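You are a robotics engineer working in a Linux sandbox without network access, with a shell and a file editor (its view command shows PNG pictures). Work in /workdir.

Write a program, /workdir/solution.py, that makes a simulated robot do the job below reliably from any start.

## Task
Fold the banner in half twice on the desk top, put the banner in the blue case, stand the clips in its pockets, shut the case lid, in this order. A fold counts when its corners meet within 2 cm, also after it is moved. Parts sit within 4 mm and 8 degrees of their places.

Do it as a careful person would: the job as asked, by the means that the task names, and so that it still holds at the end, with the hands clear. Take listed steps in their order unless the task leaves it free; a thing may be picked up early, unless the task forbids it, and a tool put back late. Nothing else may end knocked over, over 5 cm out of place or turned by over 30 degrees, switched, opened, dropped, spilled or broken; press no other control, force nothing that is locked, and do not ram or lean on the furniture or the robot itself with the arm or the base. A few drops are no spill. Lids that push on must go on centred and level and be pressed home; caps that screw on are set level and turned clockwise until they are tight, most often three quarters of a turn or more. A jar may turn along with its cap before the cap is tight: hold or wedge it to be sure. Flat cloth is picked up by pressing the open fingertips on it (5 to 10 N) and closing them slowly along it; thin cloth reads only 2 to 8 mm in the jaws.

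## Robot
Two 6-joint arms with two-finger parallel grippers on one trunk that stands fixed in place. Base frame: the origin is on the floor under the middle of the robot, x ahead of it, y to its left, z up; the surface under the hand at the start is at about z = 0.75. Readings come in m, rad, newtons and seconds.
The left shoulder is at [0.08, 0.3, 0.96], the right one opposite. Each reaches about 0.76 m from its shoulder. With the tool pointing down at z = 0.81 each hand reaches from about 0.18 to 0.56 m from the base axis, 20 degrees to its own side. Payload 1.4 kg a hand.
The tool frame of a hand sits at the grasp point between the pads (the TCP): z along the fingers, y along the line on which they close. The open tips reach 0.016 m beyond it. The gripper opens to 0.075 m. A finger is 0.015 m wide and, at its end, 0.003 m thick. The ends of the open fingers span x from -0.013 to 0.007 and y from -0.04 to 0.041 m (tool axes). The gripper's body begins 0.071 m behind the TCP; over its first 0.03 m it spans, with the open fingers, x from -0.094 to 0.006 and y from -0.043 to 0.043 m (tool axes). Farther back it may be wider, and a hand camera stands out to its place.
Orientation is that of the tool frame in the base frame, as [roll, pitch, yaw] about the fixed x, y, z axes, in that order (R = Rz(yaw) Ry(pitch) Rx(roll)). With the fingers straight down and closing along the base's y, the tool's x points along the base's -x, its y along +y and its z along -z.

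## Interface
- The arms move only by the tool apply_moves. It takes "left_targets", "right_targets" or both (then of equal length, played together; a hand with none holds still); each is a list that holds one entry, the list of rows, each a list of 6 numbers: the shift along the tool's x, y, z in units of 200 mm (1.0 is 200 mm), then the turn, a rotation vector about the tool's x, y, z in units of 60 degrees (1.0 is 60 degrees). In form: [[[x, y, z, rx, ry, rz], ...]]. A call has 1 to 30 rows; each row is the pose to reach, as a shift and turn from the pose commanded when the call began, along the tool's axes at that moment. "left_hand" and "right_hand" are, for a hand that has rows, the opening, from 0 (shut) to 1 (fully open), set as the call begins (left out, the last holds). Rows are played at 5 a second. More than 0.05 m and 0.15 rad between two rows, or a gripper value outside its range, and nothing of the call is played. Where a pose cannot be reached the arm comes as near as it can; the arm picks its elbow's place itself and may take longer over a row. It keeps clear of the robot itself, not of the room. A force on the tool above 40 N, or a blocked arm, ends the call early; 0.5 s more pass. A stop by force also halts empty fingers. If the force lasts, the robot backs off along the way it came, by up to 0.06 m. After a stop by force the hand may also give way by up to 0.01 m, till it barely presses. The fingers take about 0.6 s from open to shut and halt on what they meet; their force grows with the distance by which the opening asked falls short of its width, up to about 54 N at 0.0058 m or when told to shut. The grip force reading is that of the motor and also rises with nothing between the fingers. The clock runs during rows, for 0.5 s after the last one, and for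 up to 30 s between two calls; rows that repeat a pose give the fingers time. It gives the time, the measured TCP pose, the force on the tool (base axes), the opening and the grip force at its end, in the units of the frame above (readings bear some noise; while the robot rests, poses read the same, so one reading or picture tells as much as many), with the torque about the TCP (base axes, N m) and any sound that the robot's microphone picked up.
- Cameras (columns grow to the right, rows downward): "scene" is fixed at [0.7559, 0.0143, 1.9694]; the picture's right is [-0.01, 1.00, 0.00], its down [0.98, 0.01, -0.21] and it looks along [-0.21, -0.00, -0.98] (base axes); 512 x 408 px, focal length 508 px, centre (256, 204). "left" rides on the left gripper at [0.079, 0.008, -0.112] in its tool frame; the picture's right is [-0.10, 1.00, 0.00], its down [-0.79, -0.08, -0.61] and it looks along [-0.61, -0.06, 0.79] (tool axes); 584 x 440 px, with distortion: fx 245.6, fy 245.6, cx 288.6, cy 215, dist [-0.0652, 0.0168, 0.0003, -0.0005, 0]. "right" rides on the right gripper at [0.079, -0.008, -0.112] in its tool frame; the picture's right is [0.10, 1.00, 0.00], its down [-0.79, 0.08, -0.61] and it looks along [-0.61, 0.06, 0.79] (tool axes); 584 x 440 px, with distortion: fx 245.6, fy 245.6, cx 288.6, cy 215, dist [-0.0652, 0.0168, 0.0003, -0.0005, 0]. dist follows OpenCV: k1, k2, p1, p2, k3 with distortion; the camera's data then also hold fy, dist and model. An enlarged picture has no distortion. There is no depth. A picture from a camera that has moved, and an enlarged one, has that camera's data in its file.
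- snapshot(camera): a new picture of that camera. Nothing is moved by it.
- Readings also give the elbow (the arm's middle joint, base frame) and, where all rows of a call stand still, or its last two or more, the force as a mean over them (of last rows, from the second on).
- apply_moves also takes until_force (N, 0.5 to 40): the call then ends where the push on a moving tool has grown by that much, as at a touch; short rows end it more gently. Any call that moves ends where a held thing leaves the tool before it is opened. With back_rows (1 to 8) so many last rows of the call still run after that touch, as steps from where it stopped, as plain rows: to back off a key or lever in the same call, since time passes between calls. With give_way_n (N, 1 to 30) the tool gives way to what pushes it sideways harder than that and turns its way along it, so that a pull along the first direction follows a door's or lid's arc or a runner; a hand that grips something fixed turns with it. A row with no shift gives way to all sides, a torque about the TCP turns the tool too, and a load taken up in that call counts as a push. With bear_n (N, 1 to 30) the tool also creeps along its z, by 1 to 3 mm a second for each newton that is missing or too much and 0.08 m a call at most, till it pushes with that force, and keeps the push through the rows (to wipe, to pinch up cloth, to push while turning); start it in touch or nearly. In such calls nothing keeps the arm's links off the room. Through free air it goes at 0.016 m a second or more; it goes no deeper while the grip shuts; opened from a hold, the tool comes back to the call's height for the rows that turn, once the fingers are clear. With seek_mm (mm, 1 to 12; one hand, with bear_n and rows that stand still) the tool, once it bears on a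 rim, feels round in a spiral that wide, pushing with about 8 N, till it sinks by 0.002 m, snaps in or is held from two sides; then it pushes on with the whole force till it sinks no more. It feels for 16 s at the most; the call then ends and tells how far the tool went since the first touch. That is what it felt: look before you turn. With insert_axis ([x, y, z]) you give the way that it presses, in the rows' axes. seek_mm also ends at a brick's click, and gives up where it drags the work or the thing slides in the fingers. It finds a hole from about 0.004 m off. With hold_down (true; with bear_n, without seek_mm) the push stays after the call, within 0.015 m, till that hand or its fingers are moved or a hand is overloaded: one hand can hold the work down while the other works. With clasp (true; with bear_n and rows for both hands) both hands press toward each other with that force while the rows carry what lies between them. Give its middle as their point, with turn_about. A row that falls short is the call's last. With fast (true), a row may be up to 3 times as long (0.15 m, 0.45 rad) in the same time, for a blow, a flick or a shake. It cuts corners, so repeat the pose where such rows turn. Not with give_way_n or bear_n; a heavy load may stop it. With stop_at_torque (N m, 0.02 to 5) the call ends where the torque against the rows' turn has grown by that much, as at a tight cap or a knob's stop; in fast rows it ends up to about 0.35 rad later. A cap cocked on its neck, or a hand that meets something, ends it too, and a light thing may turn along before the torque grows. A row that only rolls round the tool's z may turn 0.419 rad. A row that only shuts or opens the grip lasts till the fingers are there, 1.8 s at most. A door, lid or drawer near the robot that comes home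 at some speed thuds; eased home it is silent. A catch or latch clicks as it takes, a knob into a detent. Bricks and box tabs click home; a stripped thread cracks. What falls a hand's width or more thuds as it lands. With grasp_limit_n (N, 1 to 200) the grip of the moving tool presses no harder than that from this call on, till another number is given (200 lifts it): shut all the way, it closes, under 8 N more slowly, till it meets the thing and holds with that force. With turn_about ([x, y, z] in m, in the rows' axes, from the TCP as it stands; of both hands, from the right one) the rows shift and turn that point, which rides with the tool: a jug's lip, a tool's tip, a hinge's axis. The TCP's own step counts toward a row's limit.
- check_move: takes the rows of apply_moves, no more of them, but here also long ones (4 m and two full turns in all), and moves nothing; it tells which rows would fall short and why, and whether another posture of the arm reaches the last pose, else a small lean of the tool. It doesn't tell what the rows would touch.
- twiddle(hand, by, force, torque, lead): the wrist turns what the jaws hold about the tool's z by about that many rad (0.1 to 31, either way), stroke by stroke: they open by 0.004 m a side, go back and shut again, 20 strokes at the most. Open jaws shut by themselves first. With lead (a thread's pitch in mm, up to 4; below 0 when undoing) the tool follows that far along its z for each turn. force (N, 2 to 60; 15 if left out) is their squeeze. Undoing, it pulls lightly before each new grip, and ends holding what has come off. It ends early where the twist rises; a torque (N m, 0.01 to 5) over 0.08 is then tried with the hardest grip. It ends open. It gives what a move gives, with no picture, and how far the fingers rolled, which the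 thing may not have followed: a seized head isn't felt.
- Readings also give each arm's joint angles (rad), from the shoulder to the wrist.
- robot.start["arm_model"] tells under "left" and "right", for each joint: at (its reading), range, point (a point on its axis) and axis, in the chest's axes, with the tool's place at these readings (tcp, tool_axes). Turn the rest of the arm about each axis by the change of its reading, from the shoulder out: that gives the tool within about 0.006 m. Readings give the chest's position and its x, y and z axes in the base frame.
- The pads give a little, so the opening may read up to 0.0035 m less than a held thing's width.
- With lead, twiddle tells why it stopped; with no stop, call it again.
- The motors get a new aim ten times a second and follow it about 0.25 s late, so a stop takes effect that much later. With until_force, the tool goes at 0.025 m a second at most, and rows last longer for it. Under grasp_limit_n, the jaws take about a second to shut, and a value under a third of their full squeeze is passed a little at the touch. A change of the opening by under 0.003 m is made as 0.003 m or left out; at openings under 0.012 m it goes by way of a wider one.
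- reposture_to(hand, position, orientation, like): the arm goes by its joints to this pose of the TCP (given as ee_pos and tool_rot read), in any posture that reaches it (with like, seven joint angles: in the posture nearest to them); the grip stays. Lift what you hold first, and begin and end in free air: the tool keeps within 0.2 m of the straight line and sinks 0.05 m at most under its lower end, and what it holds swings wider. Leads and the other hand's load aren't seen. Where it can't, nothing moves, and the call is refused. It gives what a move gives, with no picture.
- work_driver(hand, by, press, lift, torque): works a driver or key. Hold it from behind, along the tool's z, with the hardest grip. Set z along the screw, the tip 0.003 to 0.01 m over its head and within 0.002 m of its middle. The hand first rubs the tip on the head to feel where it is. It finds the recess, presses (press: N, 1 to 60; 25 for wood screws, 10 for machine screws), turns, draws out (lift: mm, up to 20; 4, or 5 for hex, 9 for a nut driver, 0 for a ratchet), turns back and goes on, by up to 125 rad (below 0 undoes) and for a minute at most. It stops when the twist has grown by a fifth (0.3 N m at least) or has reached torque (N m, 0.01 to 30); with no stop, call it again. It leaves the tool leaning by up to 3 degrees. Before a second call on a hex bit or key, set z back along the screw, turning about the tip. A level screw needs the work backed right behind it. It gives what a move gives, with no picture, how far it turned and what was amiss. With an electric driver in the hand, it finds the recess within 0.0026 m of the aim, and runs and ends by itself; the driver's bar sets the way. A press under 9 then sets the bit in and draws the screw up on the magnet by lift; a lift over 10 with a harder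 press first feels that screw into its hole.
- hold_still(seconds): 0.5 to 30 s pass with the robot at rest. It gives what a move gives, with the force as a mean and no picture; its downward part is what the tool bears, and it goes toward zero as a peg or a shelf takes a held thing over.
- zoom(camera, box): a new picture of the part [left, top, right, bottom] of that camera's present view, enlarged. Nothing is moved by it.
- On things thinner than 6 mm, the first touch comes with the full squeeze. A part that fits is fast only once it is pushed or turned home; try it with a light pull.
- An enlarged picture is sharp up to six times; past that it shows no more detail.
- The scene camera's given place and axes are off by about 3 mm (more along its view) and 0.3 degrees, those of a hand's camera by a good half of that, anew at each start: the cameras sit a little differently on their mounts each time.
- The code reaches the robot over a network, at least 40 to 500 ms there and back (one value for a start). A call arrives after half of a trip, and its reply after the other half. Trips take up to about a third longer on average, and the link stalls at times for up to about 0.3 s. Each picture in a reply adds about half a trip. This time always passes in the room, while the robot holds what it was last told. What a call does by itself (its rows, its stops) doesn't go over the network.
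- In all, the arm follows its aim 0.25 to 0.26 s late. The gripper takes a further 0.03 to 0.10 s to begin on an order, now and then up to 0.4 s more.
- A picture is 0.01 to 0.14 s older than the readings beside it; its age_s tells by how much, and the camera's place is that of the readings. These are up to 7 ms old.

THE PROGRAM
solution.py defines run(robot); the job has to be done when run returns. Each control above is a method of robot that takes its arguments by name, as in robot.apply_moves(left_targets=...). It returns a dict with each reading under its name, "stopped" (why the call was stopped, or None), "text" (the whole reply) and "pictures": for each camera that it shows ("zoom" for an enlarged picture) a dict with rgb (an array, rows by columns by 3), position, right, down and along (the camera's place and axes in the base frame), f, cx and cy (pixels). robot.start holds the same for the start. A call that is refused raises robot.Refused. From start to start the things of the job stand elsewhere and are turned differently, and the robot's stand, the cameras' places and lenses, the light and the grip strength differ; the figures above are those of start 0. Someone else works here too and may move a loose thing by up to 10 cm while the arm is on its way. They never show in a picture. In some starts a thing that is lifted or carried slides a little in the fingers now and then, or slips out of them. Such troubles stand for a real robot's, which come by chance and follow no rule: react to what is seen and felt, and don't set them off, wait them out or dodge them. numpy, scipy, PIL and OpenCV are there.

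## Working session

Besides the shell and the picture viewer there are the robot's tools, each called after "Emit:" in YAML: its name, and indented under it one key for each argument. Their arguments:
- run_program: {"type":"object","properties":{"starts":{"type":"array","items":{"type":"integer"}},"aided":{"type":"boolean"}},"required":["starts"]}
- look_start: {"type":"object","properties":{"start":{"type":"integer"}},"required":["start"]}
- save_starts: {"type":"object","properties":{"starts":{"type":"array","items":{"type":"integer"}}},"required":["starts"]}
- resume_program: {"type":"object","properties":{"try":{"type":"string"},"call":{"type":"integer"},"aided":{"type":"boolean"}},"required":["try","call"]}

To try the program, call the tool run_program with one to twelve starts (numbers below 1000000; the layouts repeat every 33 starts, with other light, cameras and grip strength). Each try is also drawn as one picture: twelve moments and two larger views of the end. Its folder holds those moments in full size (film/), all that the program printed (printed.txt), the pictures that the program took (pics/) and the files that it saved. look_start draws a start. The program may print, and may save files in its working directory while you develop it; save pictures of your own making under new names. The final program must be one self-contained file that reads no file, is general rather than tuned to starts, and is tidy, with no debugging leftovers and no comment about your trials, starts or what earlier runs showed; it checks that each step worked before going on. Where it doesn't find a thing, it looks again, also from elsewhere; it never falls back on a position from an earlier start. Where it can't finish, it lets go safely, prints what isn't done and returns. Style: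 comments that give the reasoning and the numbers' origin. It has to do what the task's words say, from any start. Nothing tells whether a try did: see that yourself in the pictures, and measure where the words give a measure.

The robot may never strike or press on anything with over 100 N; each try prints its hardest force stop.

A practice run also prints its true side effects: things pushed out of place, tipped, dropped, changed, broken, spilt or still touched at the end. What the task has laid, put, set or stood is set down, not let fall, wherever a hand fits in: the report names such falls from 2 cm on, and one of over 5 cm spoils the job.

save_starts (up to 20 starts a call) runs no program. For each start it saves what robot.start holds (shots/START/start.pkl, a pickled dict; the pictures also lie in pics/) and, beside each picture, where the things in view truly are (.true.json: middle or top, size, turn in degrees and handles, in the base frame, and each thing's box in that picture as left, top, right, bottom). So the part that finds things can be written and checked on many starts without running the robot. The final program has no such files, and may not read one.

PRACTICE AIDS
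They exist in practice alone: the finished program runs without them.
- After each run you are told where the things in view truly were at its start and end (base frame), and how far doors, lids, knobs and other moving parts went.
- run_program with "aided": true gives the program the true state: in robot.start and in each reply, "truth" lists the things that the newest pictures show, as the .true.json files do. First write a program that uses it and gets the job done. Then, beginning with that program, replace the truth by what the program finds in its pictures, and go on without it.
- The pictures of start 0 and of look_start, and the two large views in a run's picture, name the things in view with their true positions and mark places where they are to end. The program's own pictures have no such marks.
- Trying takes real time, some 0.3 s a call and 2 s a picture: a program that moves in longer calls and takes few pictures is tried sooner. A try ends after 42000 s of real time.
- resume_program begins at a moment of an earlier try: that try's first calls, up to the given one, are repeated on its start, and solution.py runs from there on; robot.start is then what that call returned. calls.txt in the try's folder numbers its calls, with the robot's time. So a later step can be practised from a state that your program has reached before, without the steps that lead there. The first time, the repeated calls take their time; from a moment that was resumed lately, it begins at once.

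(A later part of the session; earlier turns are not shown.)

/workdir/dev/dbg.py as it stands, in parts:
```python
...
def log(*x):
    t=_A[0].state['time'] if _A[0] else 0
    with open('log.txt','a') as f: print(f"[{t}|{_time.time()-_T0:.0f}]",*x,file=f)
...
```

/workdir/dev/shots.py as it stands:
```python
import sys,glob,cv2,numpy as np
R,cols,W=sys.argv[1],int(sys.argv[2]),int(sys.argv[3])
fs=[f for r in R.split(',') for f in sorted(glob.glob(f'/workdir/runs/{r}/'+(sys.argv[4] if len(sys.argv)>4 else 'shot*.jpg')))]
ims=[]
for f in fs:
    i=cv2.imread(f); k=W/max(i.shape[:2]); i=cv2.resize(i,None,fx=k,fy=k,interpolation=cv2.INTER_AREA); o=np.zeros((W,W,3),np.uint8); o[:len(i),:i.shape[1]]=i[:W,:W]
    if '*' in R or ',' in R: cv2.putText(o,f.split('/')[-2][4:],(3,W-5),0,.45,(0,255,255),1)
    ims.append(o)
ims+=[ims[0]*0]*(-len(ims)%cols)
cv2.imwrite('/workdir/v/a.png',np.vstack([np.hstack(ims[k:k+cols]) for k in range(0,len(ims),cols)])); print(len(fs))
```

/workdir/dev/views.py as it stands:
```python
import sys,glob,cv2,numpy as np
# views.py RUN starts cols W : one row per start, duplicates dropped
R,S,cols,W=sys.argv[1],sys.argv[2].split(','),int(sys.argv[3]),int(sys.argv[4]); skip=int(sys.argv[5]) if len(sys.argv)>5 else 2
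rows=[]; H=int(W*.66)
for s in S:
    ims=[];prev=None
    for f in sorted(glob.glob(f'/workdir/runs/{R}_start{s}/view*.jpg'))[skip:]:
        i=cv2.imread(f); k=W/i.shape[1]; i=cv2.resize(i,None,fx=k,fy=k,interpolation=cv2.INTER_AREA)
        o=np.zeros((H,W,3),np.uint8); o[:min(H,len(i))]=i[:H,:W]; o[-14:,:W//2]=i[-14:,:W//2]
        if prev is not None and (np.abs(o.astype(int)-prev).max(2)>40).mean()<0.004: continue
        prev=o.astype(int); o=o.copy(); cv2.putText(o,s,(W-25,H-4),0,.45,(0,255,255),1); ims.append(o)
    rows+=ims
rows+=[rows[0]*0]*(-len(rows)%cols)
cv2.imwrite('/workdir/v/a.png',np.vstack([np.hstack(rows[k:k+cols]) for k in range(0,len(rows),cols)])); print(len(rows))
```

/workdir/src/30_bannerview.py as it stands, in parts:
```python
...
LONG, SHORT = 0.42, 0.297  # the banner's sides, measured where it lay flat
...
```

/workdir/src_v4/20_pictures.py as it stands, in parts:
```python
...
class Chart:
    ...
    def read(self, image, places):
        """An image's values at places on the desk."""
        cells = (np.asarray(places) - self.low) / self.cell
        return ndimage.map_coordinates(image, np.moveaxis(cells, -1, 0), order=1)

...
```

View /workdir/v/a.png

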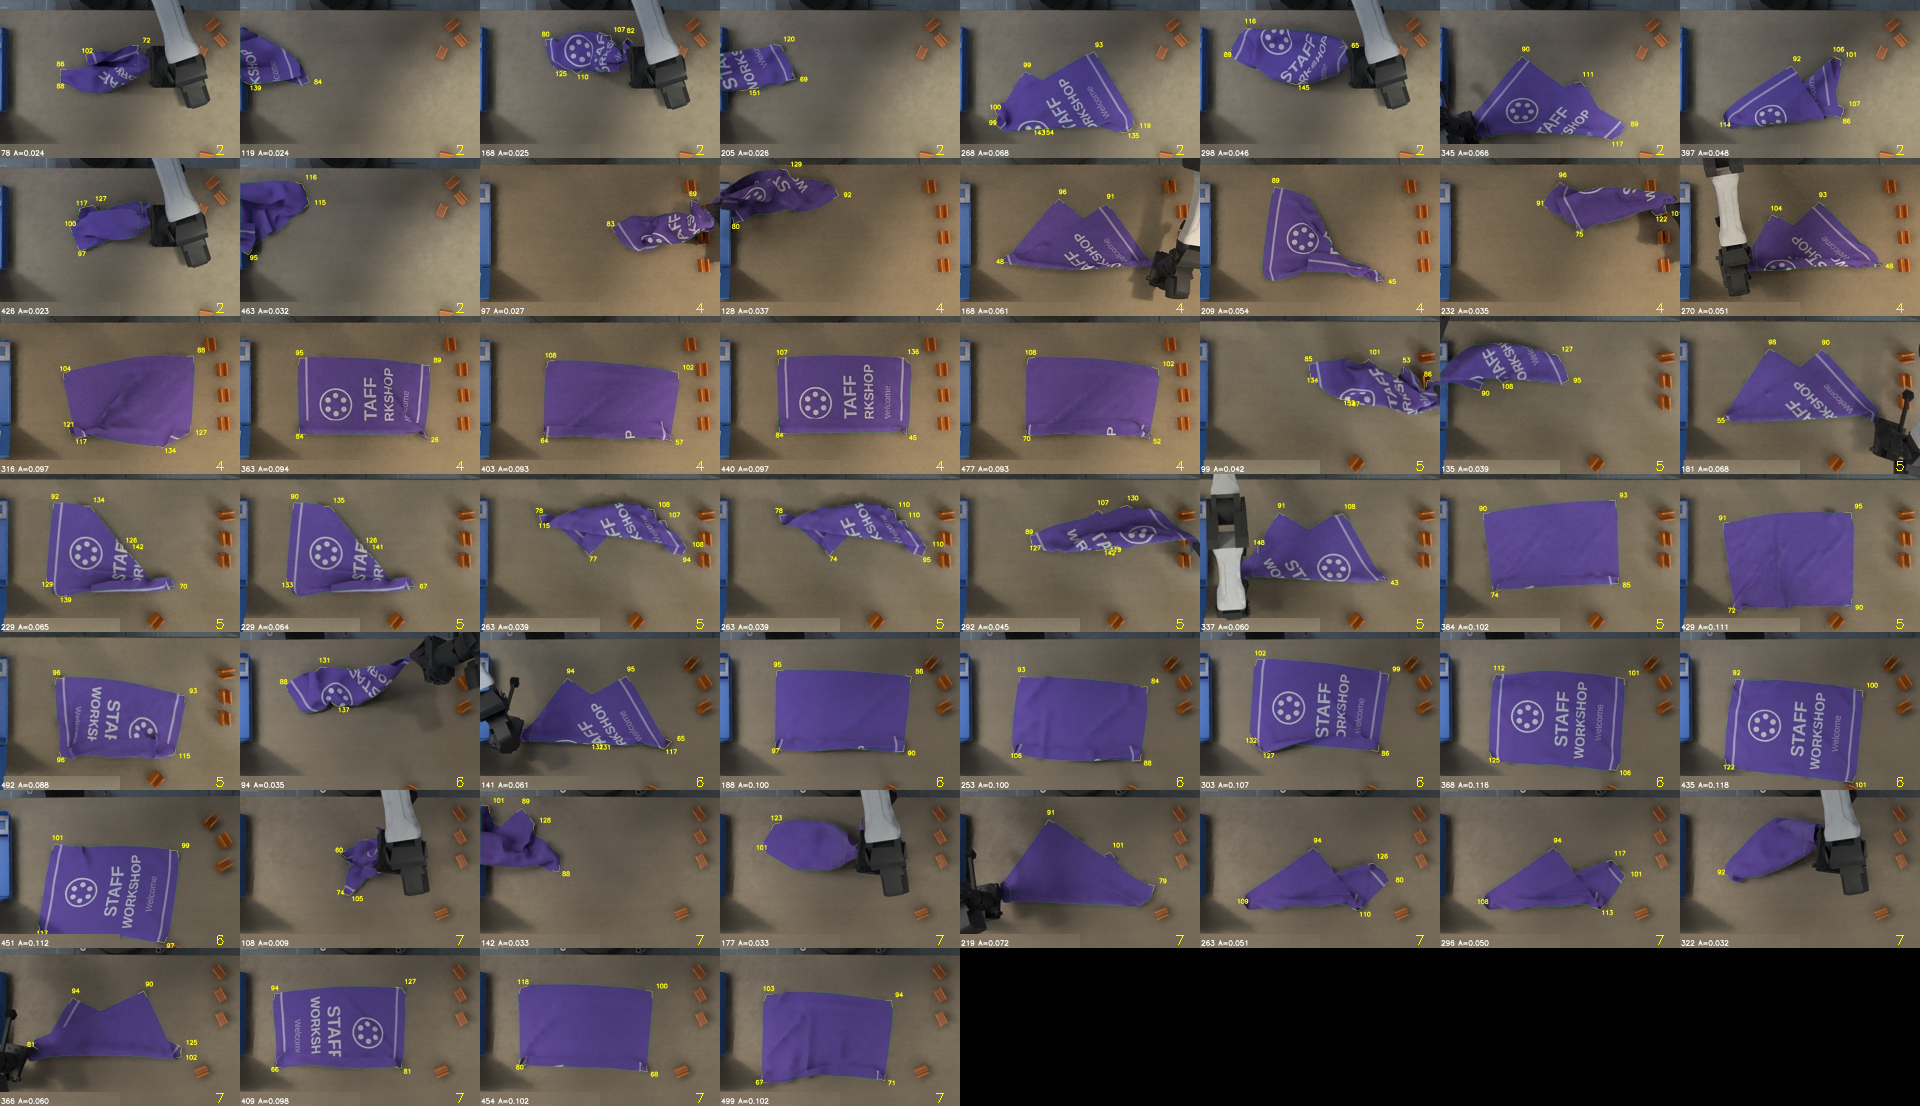

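```bash
cd /workdir
cat > /tmp/an.py <<'E'
import re,glob
for s in [0,1,4,5,6,7,11,13,16,22]:
    L=open(f'/workdir/runs/030_start{s}/log.txt').read().splitlines()
    prev=None
    for i,l in enumerate(L):
        if 'ROUND edge' in l:
            pb=[x for x in L[:i] if ' ban ' in x][-1]
            seg=L[i:]; 
            sh=next((x for x in seg if 'shaken' in x),None); 
            if not sh: continue
            nb=next((x for x in seg[seg.index(sh):] if ' ban ' in x),None)
            if not nb: continue
            f=lambda x:re.sub(r'^\[[\d.|]*\]\s*','',x)
            print(s,l[:6],'before',f(pb)[5:]); print('     ',f(sh)); print('      after',f(nb)[5:])
E
python3 /tmp/an.py | head -66
```

```text
Traceback (most recent call last):
  File "/tmp/an.py", line 7, in <module>
    pb=[x for x in L[:i] if ' ban ' in x][-1]
       ~~~~~~~~~~~~~~~~~~~~~~~~~~~~~~~~~~^^^^
IndexError: list index out of range
```

```bash
cd /workdir; ls runs/030_start6/pics | head -8; ls runs/030_start6/pics | wc -l; sed -n 12,75p runs/030_start6/log.txt | sed 's/|[0-9]*\]/]/' | cut -c1-170
```

```text
000_left.json
000_left.png
000_right.json
000_right.png
000_scene.json
000_scene.png
002_scene.json
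002_scene.png
132
[26.8] ROUND diagonal
[26.8] clips [('[327,477]', 138, np.float64(0.97)), ('[450,328]', 140, np.float64(0.98)), ('[579,275]', 168, np.float64(0.97)), ('[719,360]', 67, np.float64(0.97))]
[31.4] sight l [-2,2] 140 foot -2 1.0
[34.6] pick l [449,330] yaw -40 tilt 0.0 twist 3.1 off [-1,0,1]
[36.6] gap 0.0242
[41.7] put l [387,515] off [-3,0,-2] [0.6, -0.5, 5.0]
[46.6] clips [('[327,477]', 138, np.float64(0.96)), ('[388,516]', 33, np.float64(1.0)), ('[579,275]', 168, np.float64(0.97)), ('[719,360]', 68, np.float64(0.97))]
[51.4] sight l [-2,2] 170 foot -5 1.0
[54.6] pick l [577,277] yaw -100 tilt 0.0 twist 1.6 off [-2,0,-2]
[56.6] gap 0.0394
[62.8] put l [457,515] off [-2,1,-4] [-1.5, 0.0, 1.5]
[67.6] clips [('[327,477]', 138, np.float64(0.99)), ('[388,516]', 33, np.float64(1.0)), ('[461,517]', 120, np.float64(1.0)), ('[719,360]', 67, np.float64(0.97))]
[81.7] pinch l [460,214] ang 70 yaw -89 tilt 0.0 askew 0  press -0,1,-2 shut 33,3,-1 up 22,3,23 gap 0.0022
[90.8]    single ['[2,24,46,36]']
[94.4] trailing r exp [382,-31] off [9,-2] from holder 351 0.4
[102.4] STOP row 1 (right hand): the held thing left the tool
[106.9] pinch r [391,-33] ang 88 yaw -16 tilt 0.0 askew 0  press 1,2,5 shut 22,-2,6 up 22,1,19 gap 0.0017
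[119.0] taut 488
[119.0]    taut ['[1,25,50,37]', '[49,37,1,24]']
[119.0] lane [297,196] 0.0 cost 7.9
[125.5]    shaken [[-1,0,-2],[1,-14,-22],[0,-47,0],[3,-32,-21]] [248,391,254,373]
[141.1] trailing l exp [297,282] off [66,-1] from holder 373 0.8
[151.5] pinch l [363,280] ang 95 yaw 80 tilt 0.0 askew 0  press -3,-2,-2 shut 30,-3,-2 up 28,0,28 gap 0.002
[161.9] taut 377
[161.9]    taut ['[23,1,39,45]', '[48,38,1,25]']
[161.9] lane [297,192] 0.0 cost 2.1
[169.7]    shaken [[2,3,-24],[1,0,-1],[0,-37,0],[3,-38,-26]] [237,367,260,411]
[187.7] sheet [347,209] -0.03 size [244,409] extent [253,418] lack [9,4,9,3] A 0.1
[187.7] CORNERS pass nl0:10/14/2 nr3:7/2/1 fl1:56/88/2 fr2:50/69/30 far [58,54,48]
[187.7] stroke [('l', '[624,387]', -47, 0.45), ('r', '[614,16]', 43, 0.75)]
[204.3] stroke [('l', '[610,272]', -92, 0)]
[220.3] stroke [('l', '[607,132]', 88, -0.2)]
[234.9] stroke [('l', '[347,424]', 43, 0), ('r', '[335,-7]', 133, 0)]
[253.3] sheet [373,209] -0.08 size [252,405] extent [256,410] lack [7,11,16,10] A 0.1
[253.3] near [[395,407],[364,16]] 393 [84, 93] A 0.1
[253.3] ROUND edge
[263.7] STOP row 1 (left hand): the held thing left the tool
[268.2] pinch l [395,407] ang 84 yaw 44 tilt 0.0 askew 0  press -2,-1,-2 shut 15,2,-2 up 25,3,24 gap 0.0016
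[268.2] pinch r [364,16] ang 93 yaw 125 tilt 0.0 askew 0  press -1,2,6 shut 35,-3,6 up 24,-5,21 gap 0.002
[277.0] taut 380
[277.0]    taut ['[1,23,47,38]', '[38,46,26,1]']
[283.6]    shaken [[1,0,-2],[4,1,-25],[2,-38,-28],[1,-37,-2]] [230,400,262,365]
[302.9] sheet [323,204] -0.09 size [255,407] extent [293,419] lack [12,8,4,5] A 0.107
[302.9] CORNERS pass nl1:14/18/1 nr2:13/8/1 fl0:43/61/36 fr3:38/35/20 far [42,41,33]
[302.9] stroke [('l', '[612,366]', 119, 0), ('r', '[585,-14]', 40, 0.6)]
[318.0] stroke [('l', '[593,250]', -95, 0)]
[335.1] stroke [('l', '[600,109]', 85, -0.4)]
[349.6] stroke [('l', '[337,420]', 40, 0), ('r', '[298,-10]', 130, 0)]
[367.9] sheet [350,199] -0.07 size [289,409] extent [296,412] lack [9,23,8,16] A 0.116
[367.9] CORNERS pass nl1:13/18/1 nr2:25/22/1 fl0:16/21/1 fr3:26/19/9 far [9,10,7]
[367.9] stroke [('l', '[666,394]', -49, 0.75), ('r', '[634,-31]', 41, 0.6)]
[384.1] stroke [('l', '[659,249]', 109, -0.4)]
[402.5] stroke [('l', '[649,109]', -71, 0.75)]
[416.9] stroke [('l', '[358,414]', 41, 0), ('r', '[334,-12]', 131, 0)]
[435.0] sheet [380,196] -0.1 size [290,410] extent [294,414] lack [10,16,7,15] A 0.118
[435.0] CORNERS last nl1:14/19/1 nr2:19/15/1 fl0:14/20/2 fr3:23/18/7 far [8,9,7]
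[451.2] chisel right [619,19] [656,-48]
[451.2] sheet [400,175] -0.04 size [277,405] extent [295,427] lack [6,23,21,3] A 0.112
[451.2] CORNERS chiselled nl1:9/14/1 nr2:30/26/1 fl0:35/43/1 fr3:25/26/7 far [17,24,20]
[451.2] near [[415,379],[394,-3]] 382 [98, 101] A 0.112
[451.2] sheet [400,175] -0.04 size [277,405] extent [295,426] lack [6,22,21,3] A 0.112
[451.2] KIND 2 True
[451.2] ROUND edge
[461.8] STOP row 1 (left hand): the held thing left the tool
```

```bash
cd /workdir; python3 dev/shots.py 030_start0,030_start22 9 210
```

```text
33
```

View /workdir/v/a.png

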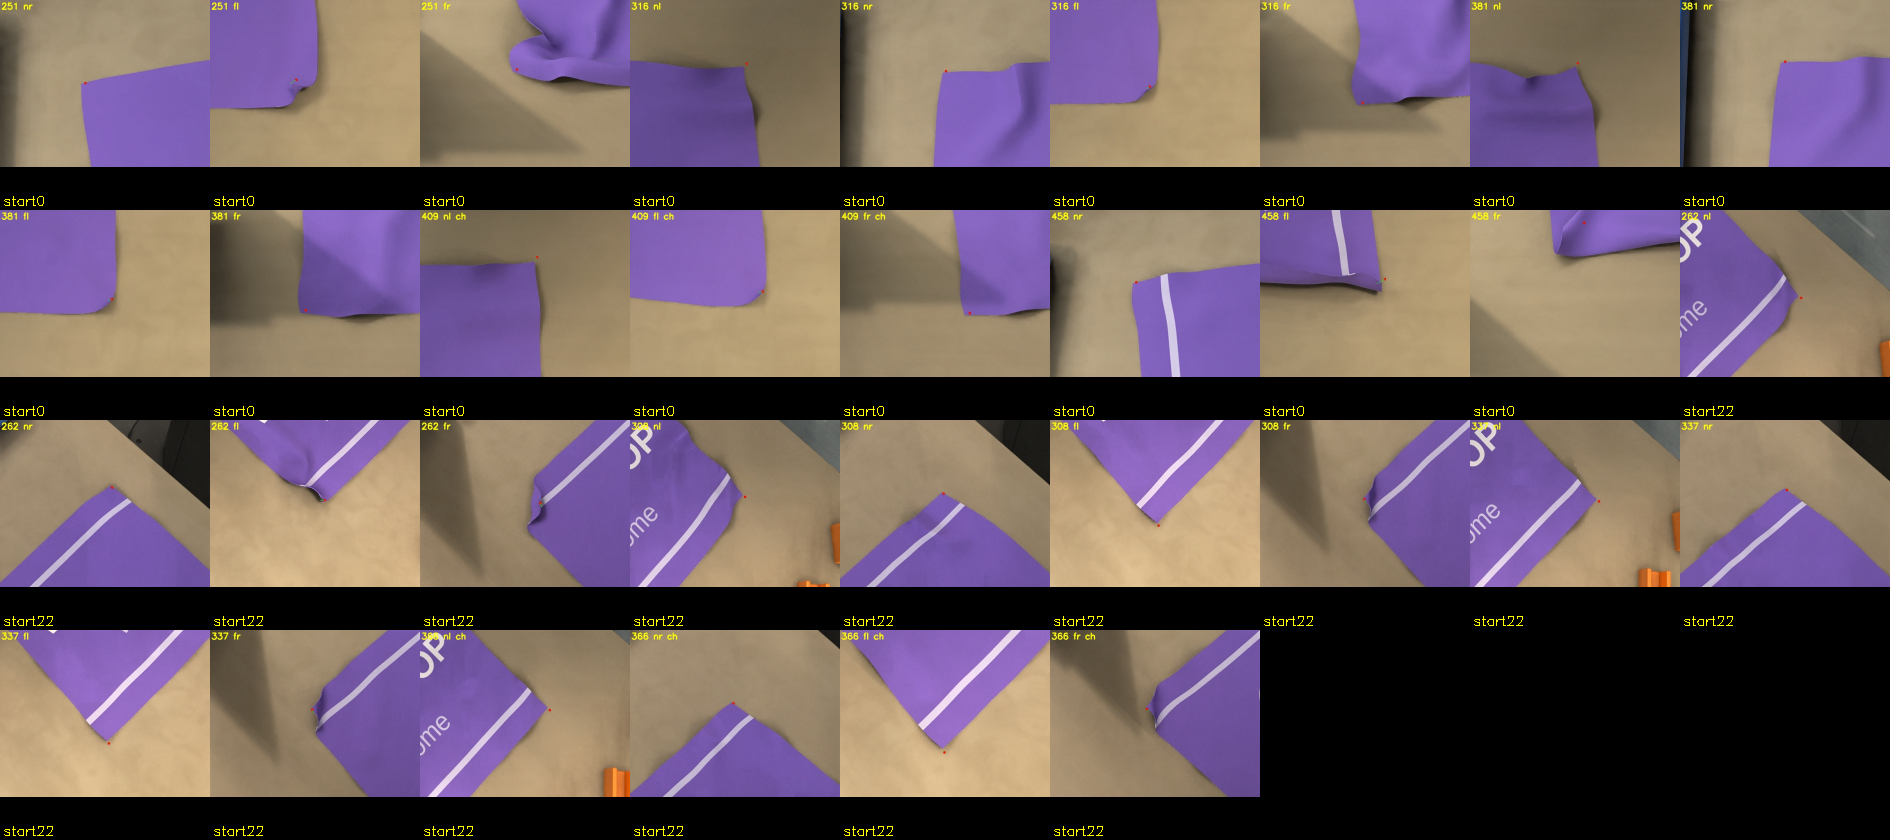

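```bash
cd /workdir; f(){ awk -F'[][|]' -v a=$2 -v b=$3 '$2>=a && $2<=b' runs/030_start$1/log.txt | sed 's/|[0-9]*\]/]/' | grep -v "clips \[" | cut -c1-${4:-150}; }; echo 11; f 11 60 210; echo 24; f 24 85 210; echo 7; f 7 262 297; echo 5; f 5 229 263; echo 22; f 22 384 399
```

```text
11
[61.3] pick l [559,371] yaw 11 tilt 0.1 twist 0.0 off [-5,0,-6]
[62.9] gap 0.0246
[66.6] put l [441,523] off [-4,4,-4] [1.1, 2.0, 2.8]
[82.8] pinch l [388,183] ang 46 yaw 3 tilt 0.0 askew 90  press 0,-1,-4 shut -3,0,-5 up 1,1,24 gap 0.0023
[91.0]    single ['[5,12,34,28]']
[105.6] sheet [319,151] 0.33 size [221,111] extent [230,127] lack [8,15,4,24] A 0.024
[105.6] near [[311,207],[330,118]] 91 [94, 122] A 0.024
[105.6] ROUND diagonal
[116.0] pinch l [502,278] ang 84 yaw -10 tilt 0.0 askew 0  press -2,-1,-6 shut 8,2,-6 up 20,-2,22 gap 0.002
[124.3]    single ['[11,24,35,25]']
[127.3] trailing r exp [360,-36] off [6,72] from holder 277 1.1
[137.1] pinch r [366,36] ang 85 yaw -21 tilt 0.0 askew 0  press 1,1,4 shut 31,-3,5 up 25,5,22 gap 0.0016
[143.2] taut 373
[143.2]    taut ['[10,24,39,27]', '[33,37,2,25]']
[154.4]    single ['[47,39,2,24]']
[157.5] trailing l exp [360,94] off [-42,-8] from holder 344 0.8
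[164.2] STOP row 1 (left hand): the held thing left the tool
[168.8] pinch l [318,86] ang 33 yaw -67 tilt 0.0 askew 90  press -1,1,-5 shut 1,0,-5 up 0,1,21 gap 0.0023
[177.9] taut 471
[177.9]    taut ['[3,23,49,26]', '[51,37,2,24]']
[177.9] lane [265,212] 0.0 cost 0.3
[183.5]    shaken [[2,3,-1],[3,-14,-20],[1,-46,1],[1,-24,-7]] [246,385,237,274]
[206.4] sheet [379,197] -0.1 size [164,388] extent [197,488] lack [55,127,0,4] A 0.044
[206.4] near [[386,322],[489,-24]] 361 [134, 36] A 0.044
[206.4] ROUND diagonal
24
[93.0] STOP row 1 (left hand): the held thing left the tool
[96.3] STOP row 3 (left hand): the held thing left the tool
[98.3] pinch l [365,294] ang 80 yaw 50 tilt 0.0 askew 0  press -1,-3,0 shut 18,-1,1 up 18,-0,24 gap 0.0
[107.2] STOP row 3 (left hand): the held thing left the tool
[109.2] pinch l [365,294] ang 80 yaw 50 tilt 0.0 askew 0  press -0,-2,0 shut 33,2,1 up 26,-2,22 gap 0.0
[115.6] sheet [382,203] -0.24 size [169,211] extent [182,225] lack [6,51,56,4] A 0.03
[115.6] near [[396,295],[411,93]] 202 [101, 109] A 0.03
[115.6] ROUND diagonal
[126.5] pinch l [396,295] ang 101 yaw 65 tilt 0.0 askew 0  press -1,-3,-0 shut 28,-3,0 up 24,-1,25 gap 0.0022
[134.8]    single ['[4,12,44,38]']
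[137.8] trailing r exp [360,67] off [-91,54] from holder 307 1.6
[144.8] STOP row 1 (right hand): the held thing left the tool
[150.2] pinch r [269,121] ang 67 yaw 149 tilt 0.0 askew 0  press 11,5,6 shut 39,-4,5 up 24,-4,20 gap 0.0024
[157.8] taut 392
[157.8]    taut ['[3,12,40,37]', '[39,32,3,25]']
[169.5]    single ['[44,34,4,25]']
[172.6] trailing l exp [360,180] off [-46,-1] from holder 351 0.9
[177.9] STOP row 1 (left hand): the held thing left the tool
[183.6] pinch l [314,179] ang 93 yaw 24 tilt 0.0 askew 0  press 1,-3,1 shut 18,-2,1 up 27,-1,28 gap 0.0016
[192.0] taut 443
[192.0]    taut ['[3,21,46,38]', '[46,35,3,25]']
[192.0] lane [265,301] 0.0 cost 0.8
[193.6] TEXT 155 right hand out of reach, approached as far as the arm can: row 9 (row 9: joint 4 at its end (1 is at the shoulder); short by 0.013 m 
[206.6] sheet [306,231] -0.22 size [148,315] extent [203,363] lack [46,22,0,0] A 0.049
[206.6] near [[323,330],[300,67]] 263 [90, 129] A 0.049
[206.6] ROUND diagonal
7
[263.0] sheet [431,151] 0.05 size [154,373] extent [203,461] lack [32,73,27,0] A 0.051
[263.0] near [[454,331],[543,-59]] 400 [125, 155] A 0.051
[263.0] ROUND diagonal
[276.2] pinch l [507,380] ang 82 yaw -8 tilt 0.0 askew 0  press -0,0,-0 shut 4,2,-1 up 19,-2,21 gap 0.0
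[285.4] STOP row 3 (left hand): the held thing left the tool
[288.2] pinch l [507,380] ang 82 yaw -8 tilt 0.0 askew 0  press -0,-0,-0 shut 11,3,-1 up 27,-3,21 gap 0.0
[295.6] sheet [435,148] 0.05 size [151,372] extent [199,446] lack [20,71,26,0] A 0.05
[295.6] near [[443,322],[545,-62]] 397 [118, 151] A 0.05
[295.6] ROUND diagonal
5
[229.2] sheet [378,-29] -0.06 size [251,349] extent [290,398] lack [170,5,2,0] A 0.065
[229.2] near [[377,-84],[364,-196]] 113 [135, 90] A 0.064
[229.2] ROUND diagonal
[244.3] pinch l [622,176] ang 67 yaw -24 tilt 0.5 askew 0  press 2,-2,4 shut 8,18,5 up 19,-1,17 gap 0.0017
[253.6]    single ['[2,27,51,41]']
[253.6] STOP row 9 (left hand): the held thing left the tool
[262.8] sheet [372,37] 0.09 size [136,316] extent [183,446] lack [35,17,0,52] A 0.039
[262.8] near [[388,175],[404,-180]] 355 [110, 78] A 0.039
[262.8] ROUND diagonal
22
[385.2] taut 252
[385.2]    taut ['[22,5,23,39]', '[38,27,6,27]']
[386.8] TEXT 266 right hand out of reach, approached as far as the arm can: row 3 (row 3: the arm can't take that pose from this posture; short by 0.0
[398.3] sheet [441,167] -0.21 size [126,350] extent [133,383] lack [29,42,3,7] A 0.039
[398.3] near [[491,309],[448,-2]] 314 [173, 105] A 0.039
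[398.3] ROUND diagonal
```

```bash
cd /workdir; grep -h -E "STOP row [0-9]+ \([a-z]+ hand\): (FORCE|the arm)|TIGHT|TEXT" runs/030_start*/log.txt | sed 's/|[0-9]*\]/]/; s/(the readings are from after the stop)//' | cut -c1-230; python3 dev/views.py 030 11,13,16,22,24 8 240
```

```text
[332.2] TIGHT ROUTE right 0.015 0.029
[451.1] STOP row 3 (left hand): FORCE 40 N  ([0.5866, 0.2962, 0.7841], [-5.4, -0.5, 0.8], [-0.03, 1.34, 0.0, 0.44, 1.19, 1.51, 0.25], 3, [-0.05, -0.03, -0.3, 0.02, -0.08, 0.0])
[166.5] STOP row 11 (right hand): the arm was blocked ([0.1658, -0.5185, 0.9823], [0.9, -2.8, 1.3], [-1.13, -0.03, 0.0, 1.84, 1.25, 1.51, -0.18], 11, [1.3, -1.95, -1.45, 0.23, 0.12, 0.56])
[184.7] STOP row 7 (right hand): FORCE 40 N  ([0.5653, -0.1707, 0.8155], [-0.4, -0.6, -3.3], [0.2, 1.22, 0.0, 0.57, 1.18, 1.48, 0.26], 15, [-0.2, 0.61, 0.1, -0.09, 0.13, 2.26])
[316.7] STOP row 1 (left hand): FORCE 40 N  ([0.3931, 0.1612, 0.7669], [1.1, 0.4, 2.7], [0.26, 0.65, 0.0, 1.87, 0.59, 1.51, 1.05], 1, [-0.01, -0.09, -0.01, 0.04, -0.01, -0.01])
[358.8] STOP row 1 (right hand): FORCE 40 N  ([0.602, -0.2097, 0.7889], [4.7, 1.1, -1.9], [0.12, 1.27, 0.0, 0.57, 1.03, 1.55, 0.46], 3, [-0.05, 0.03, -0.25, -0.01, -0.03, -0.0])
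[399.4] STOP row 1 (right hand): FORCE 40 N  ([0.5913, -0.2175, 0.785], [-12.6, -1.5, -0.1], [0.12, 1.27, 0.0, 0.58, 1.07, 1.56, 0.44], 1, [-0.04, 0.01, 0.0, 0.0, -0.0, -0.0])
[262.3] TIGHT ROUTE right 0.014 0.028
[389.3] STOP row 14 (left hand): the arm was blocked ([0.1405, 0.4835, 0.992], [-1.6, -1.7, -2.2], [-1.08, -0.02, 0.0, 1.82, 1.44, 1.59, -0.27], 14, [1.76, 1.21, -0.87, 0.05, 0.06, -0.56])
[386.8] TEXT 266 right hand out of reach, approached as far as the arm can: row 3 (row 3: the arm can't take that pose from this posture; short by 0.011 m and 0.017 rad)
[67.6] TEXT 58 left hand out of reach, approached as far as the arm can: row 6 (row 6: the arm can't take that pose from this posture; short by 0.005 m and 0.0 rad)
[193.6] TEXT 155 right hand out of reach, approached as far as the arm can: row 9 (row 9: joint 4 at its end (1 is at the shoulder); short by 0.013 m and 0.0 rad)
64
```

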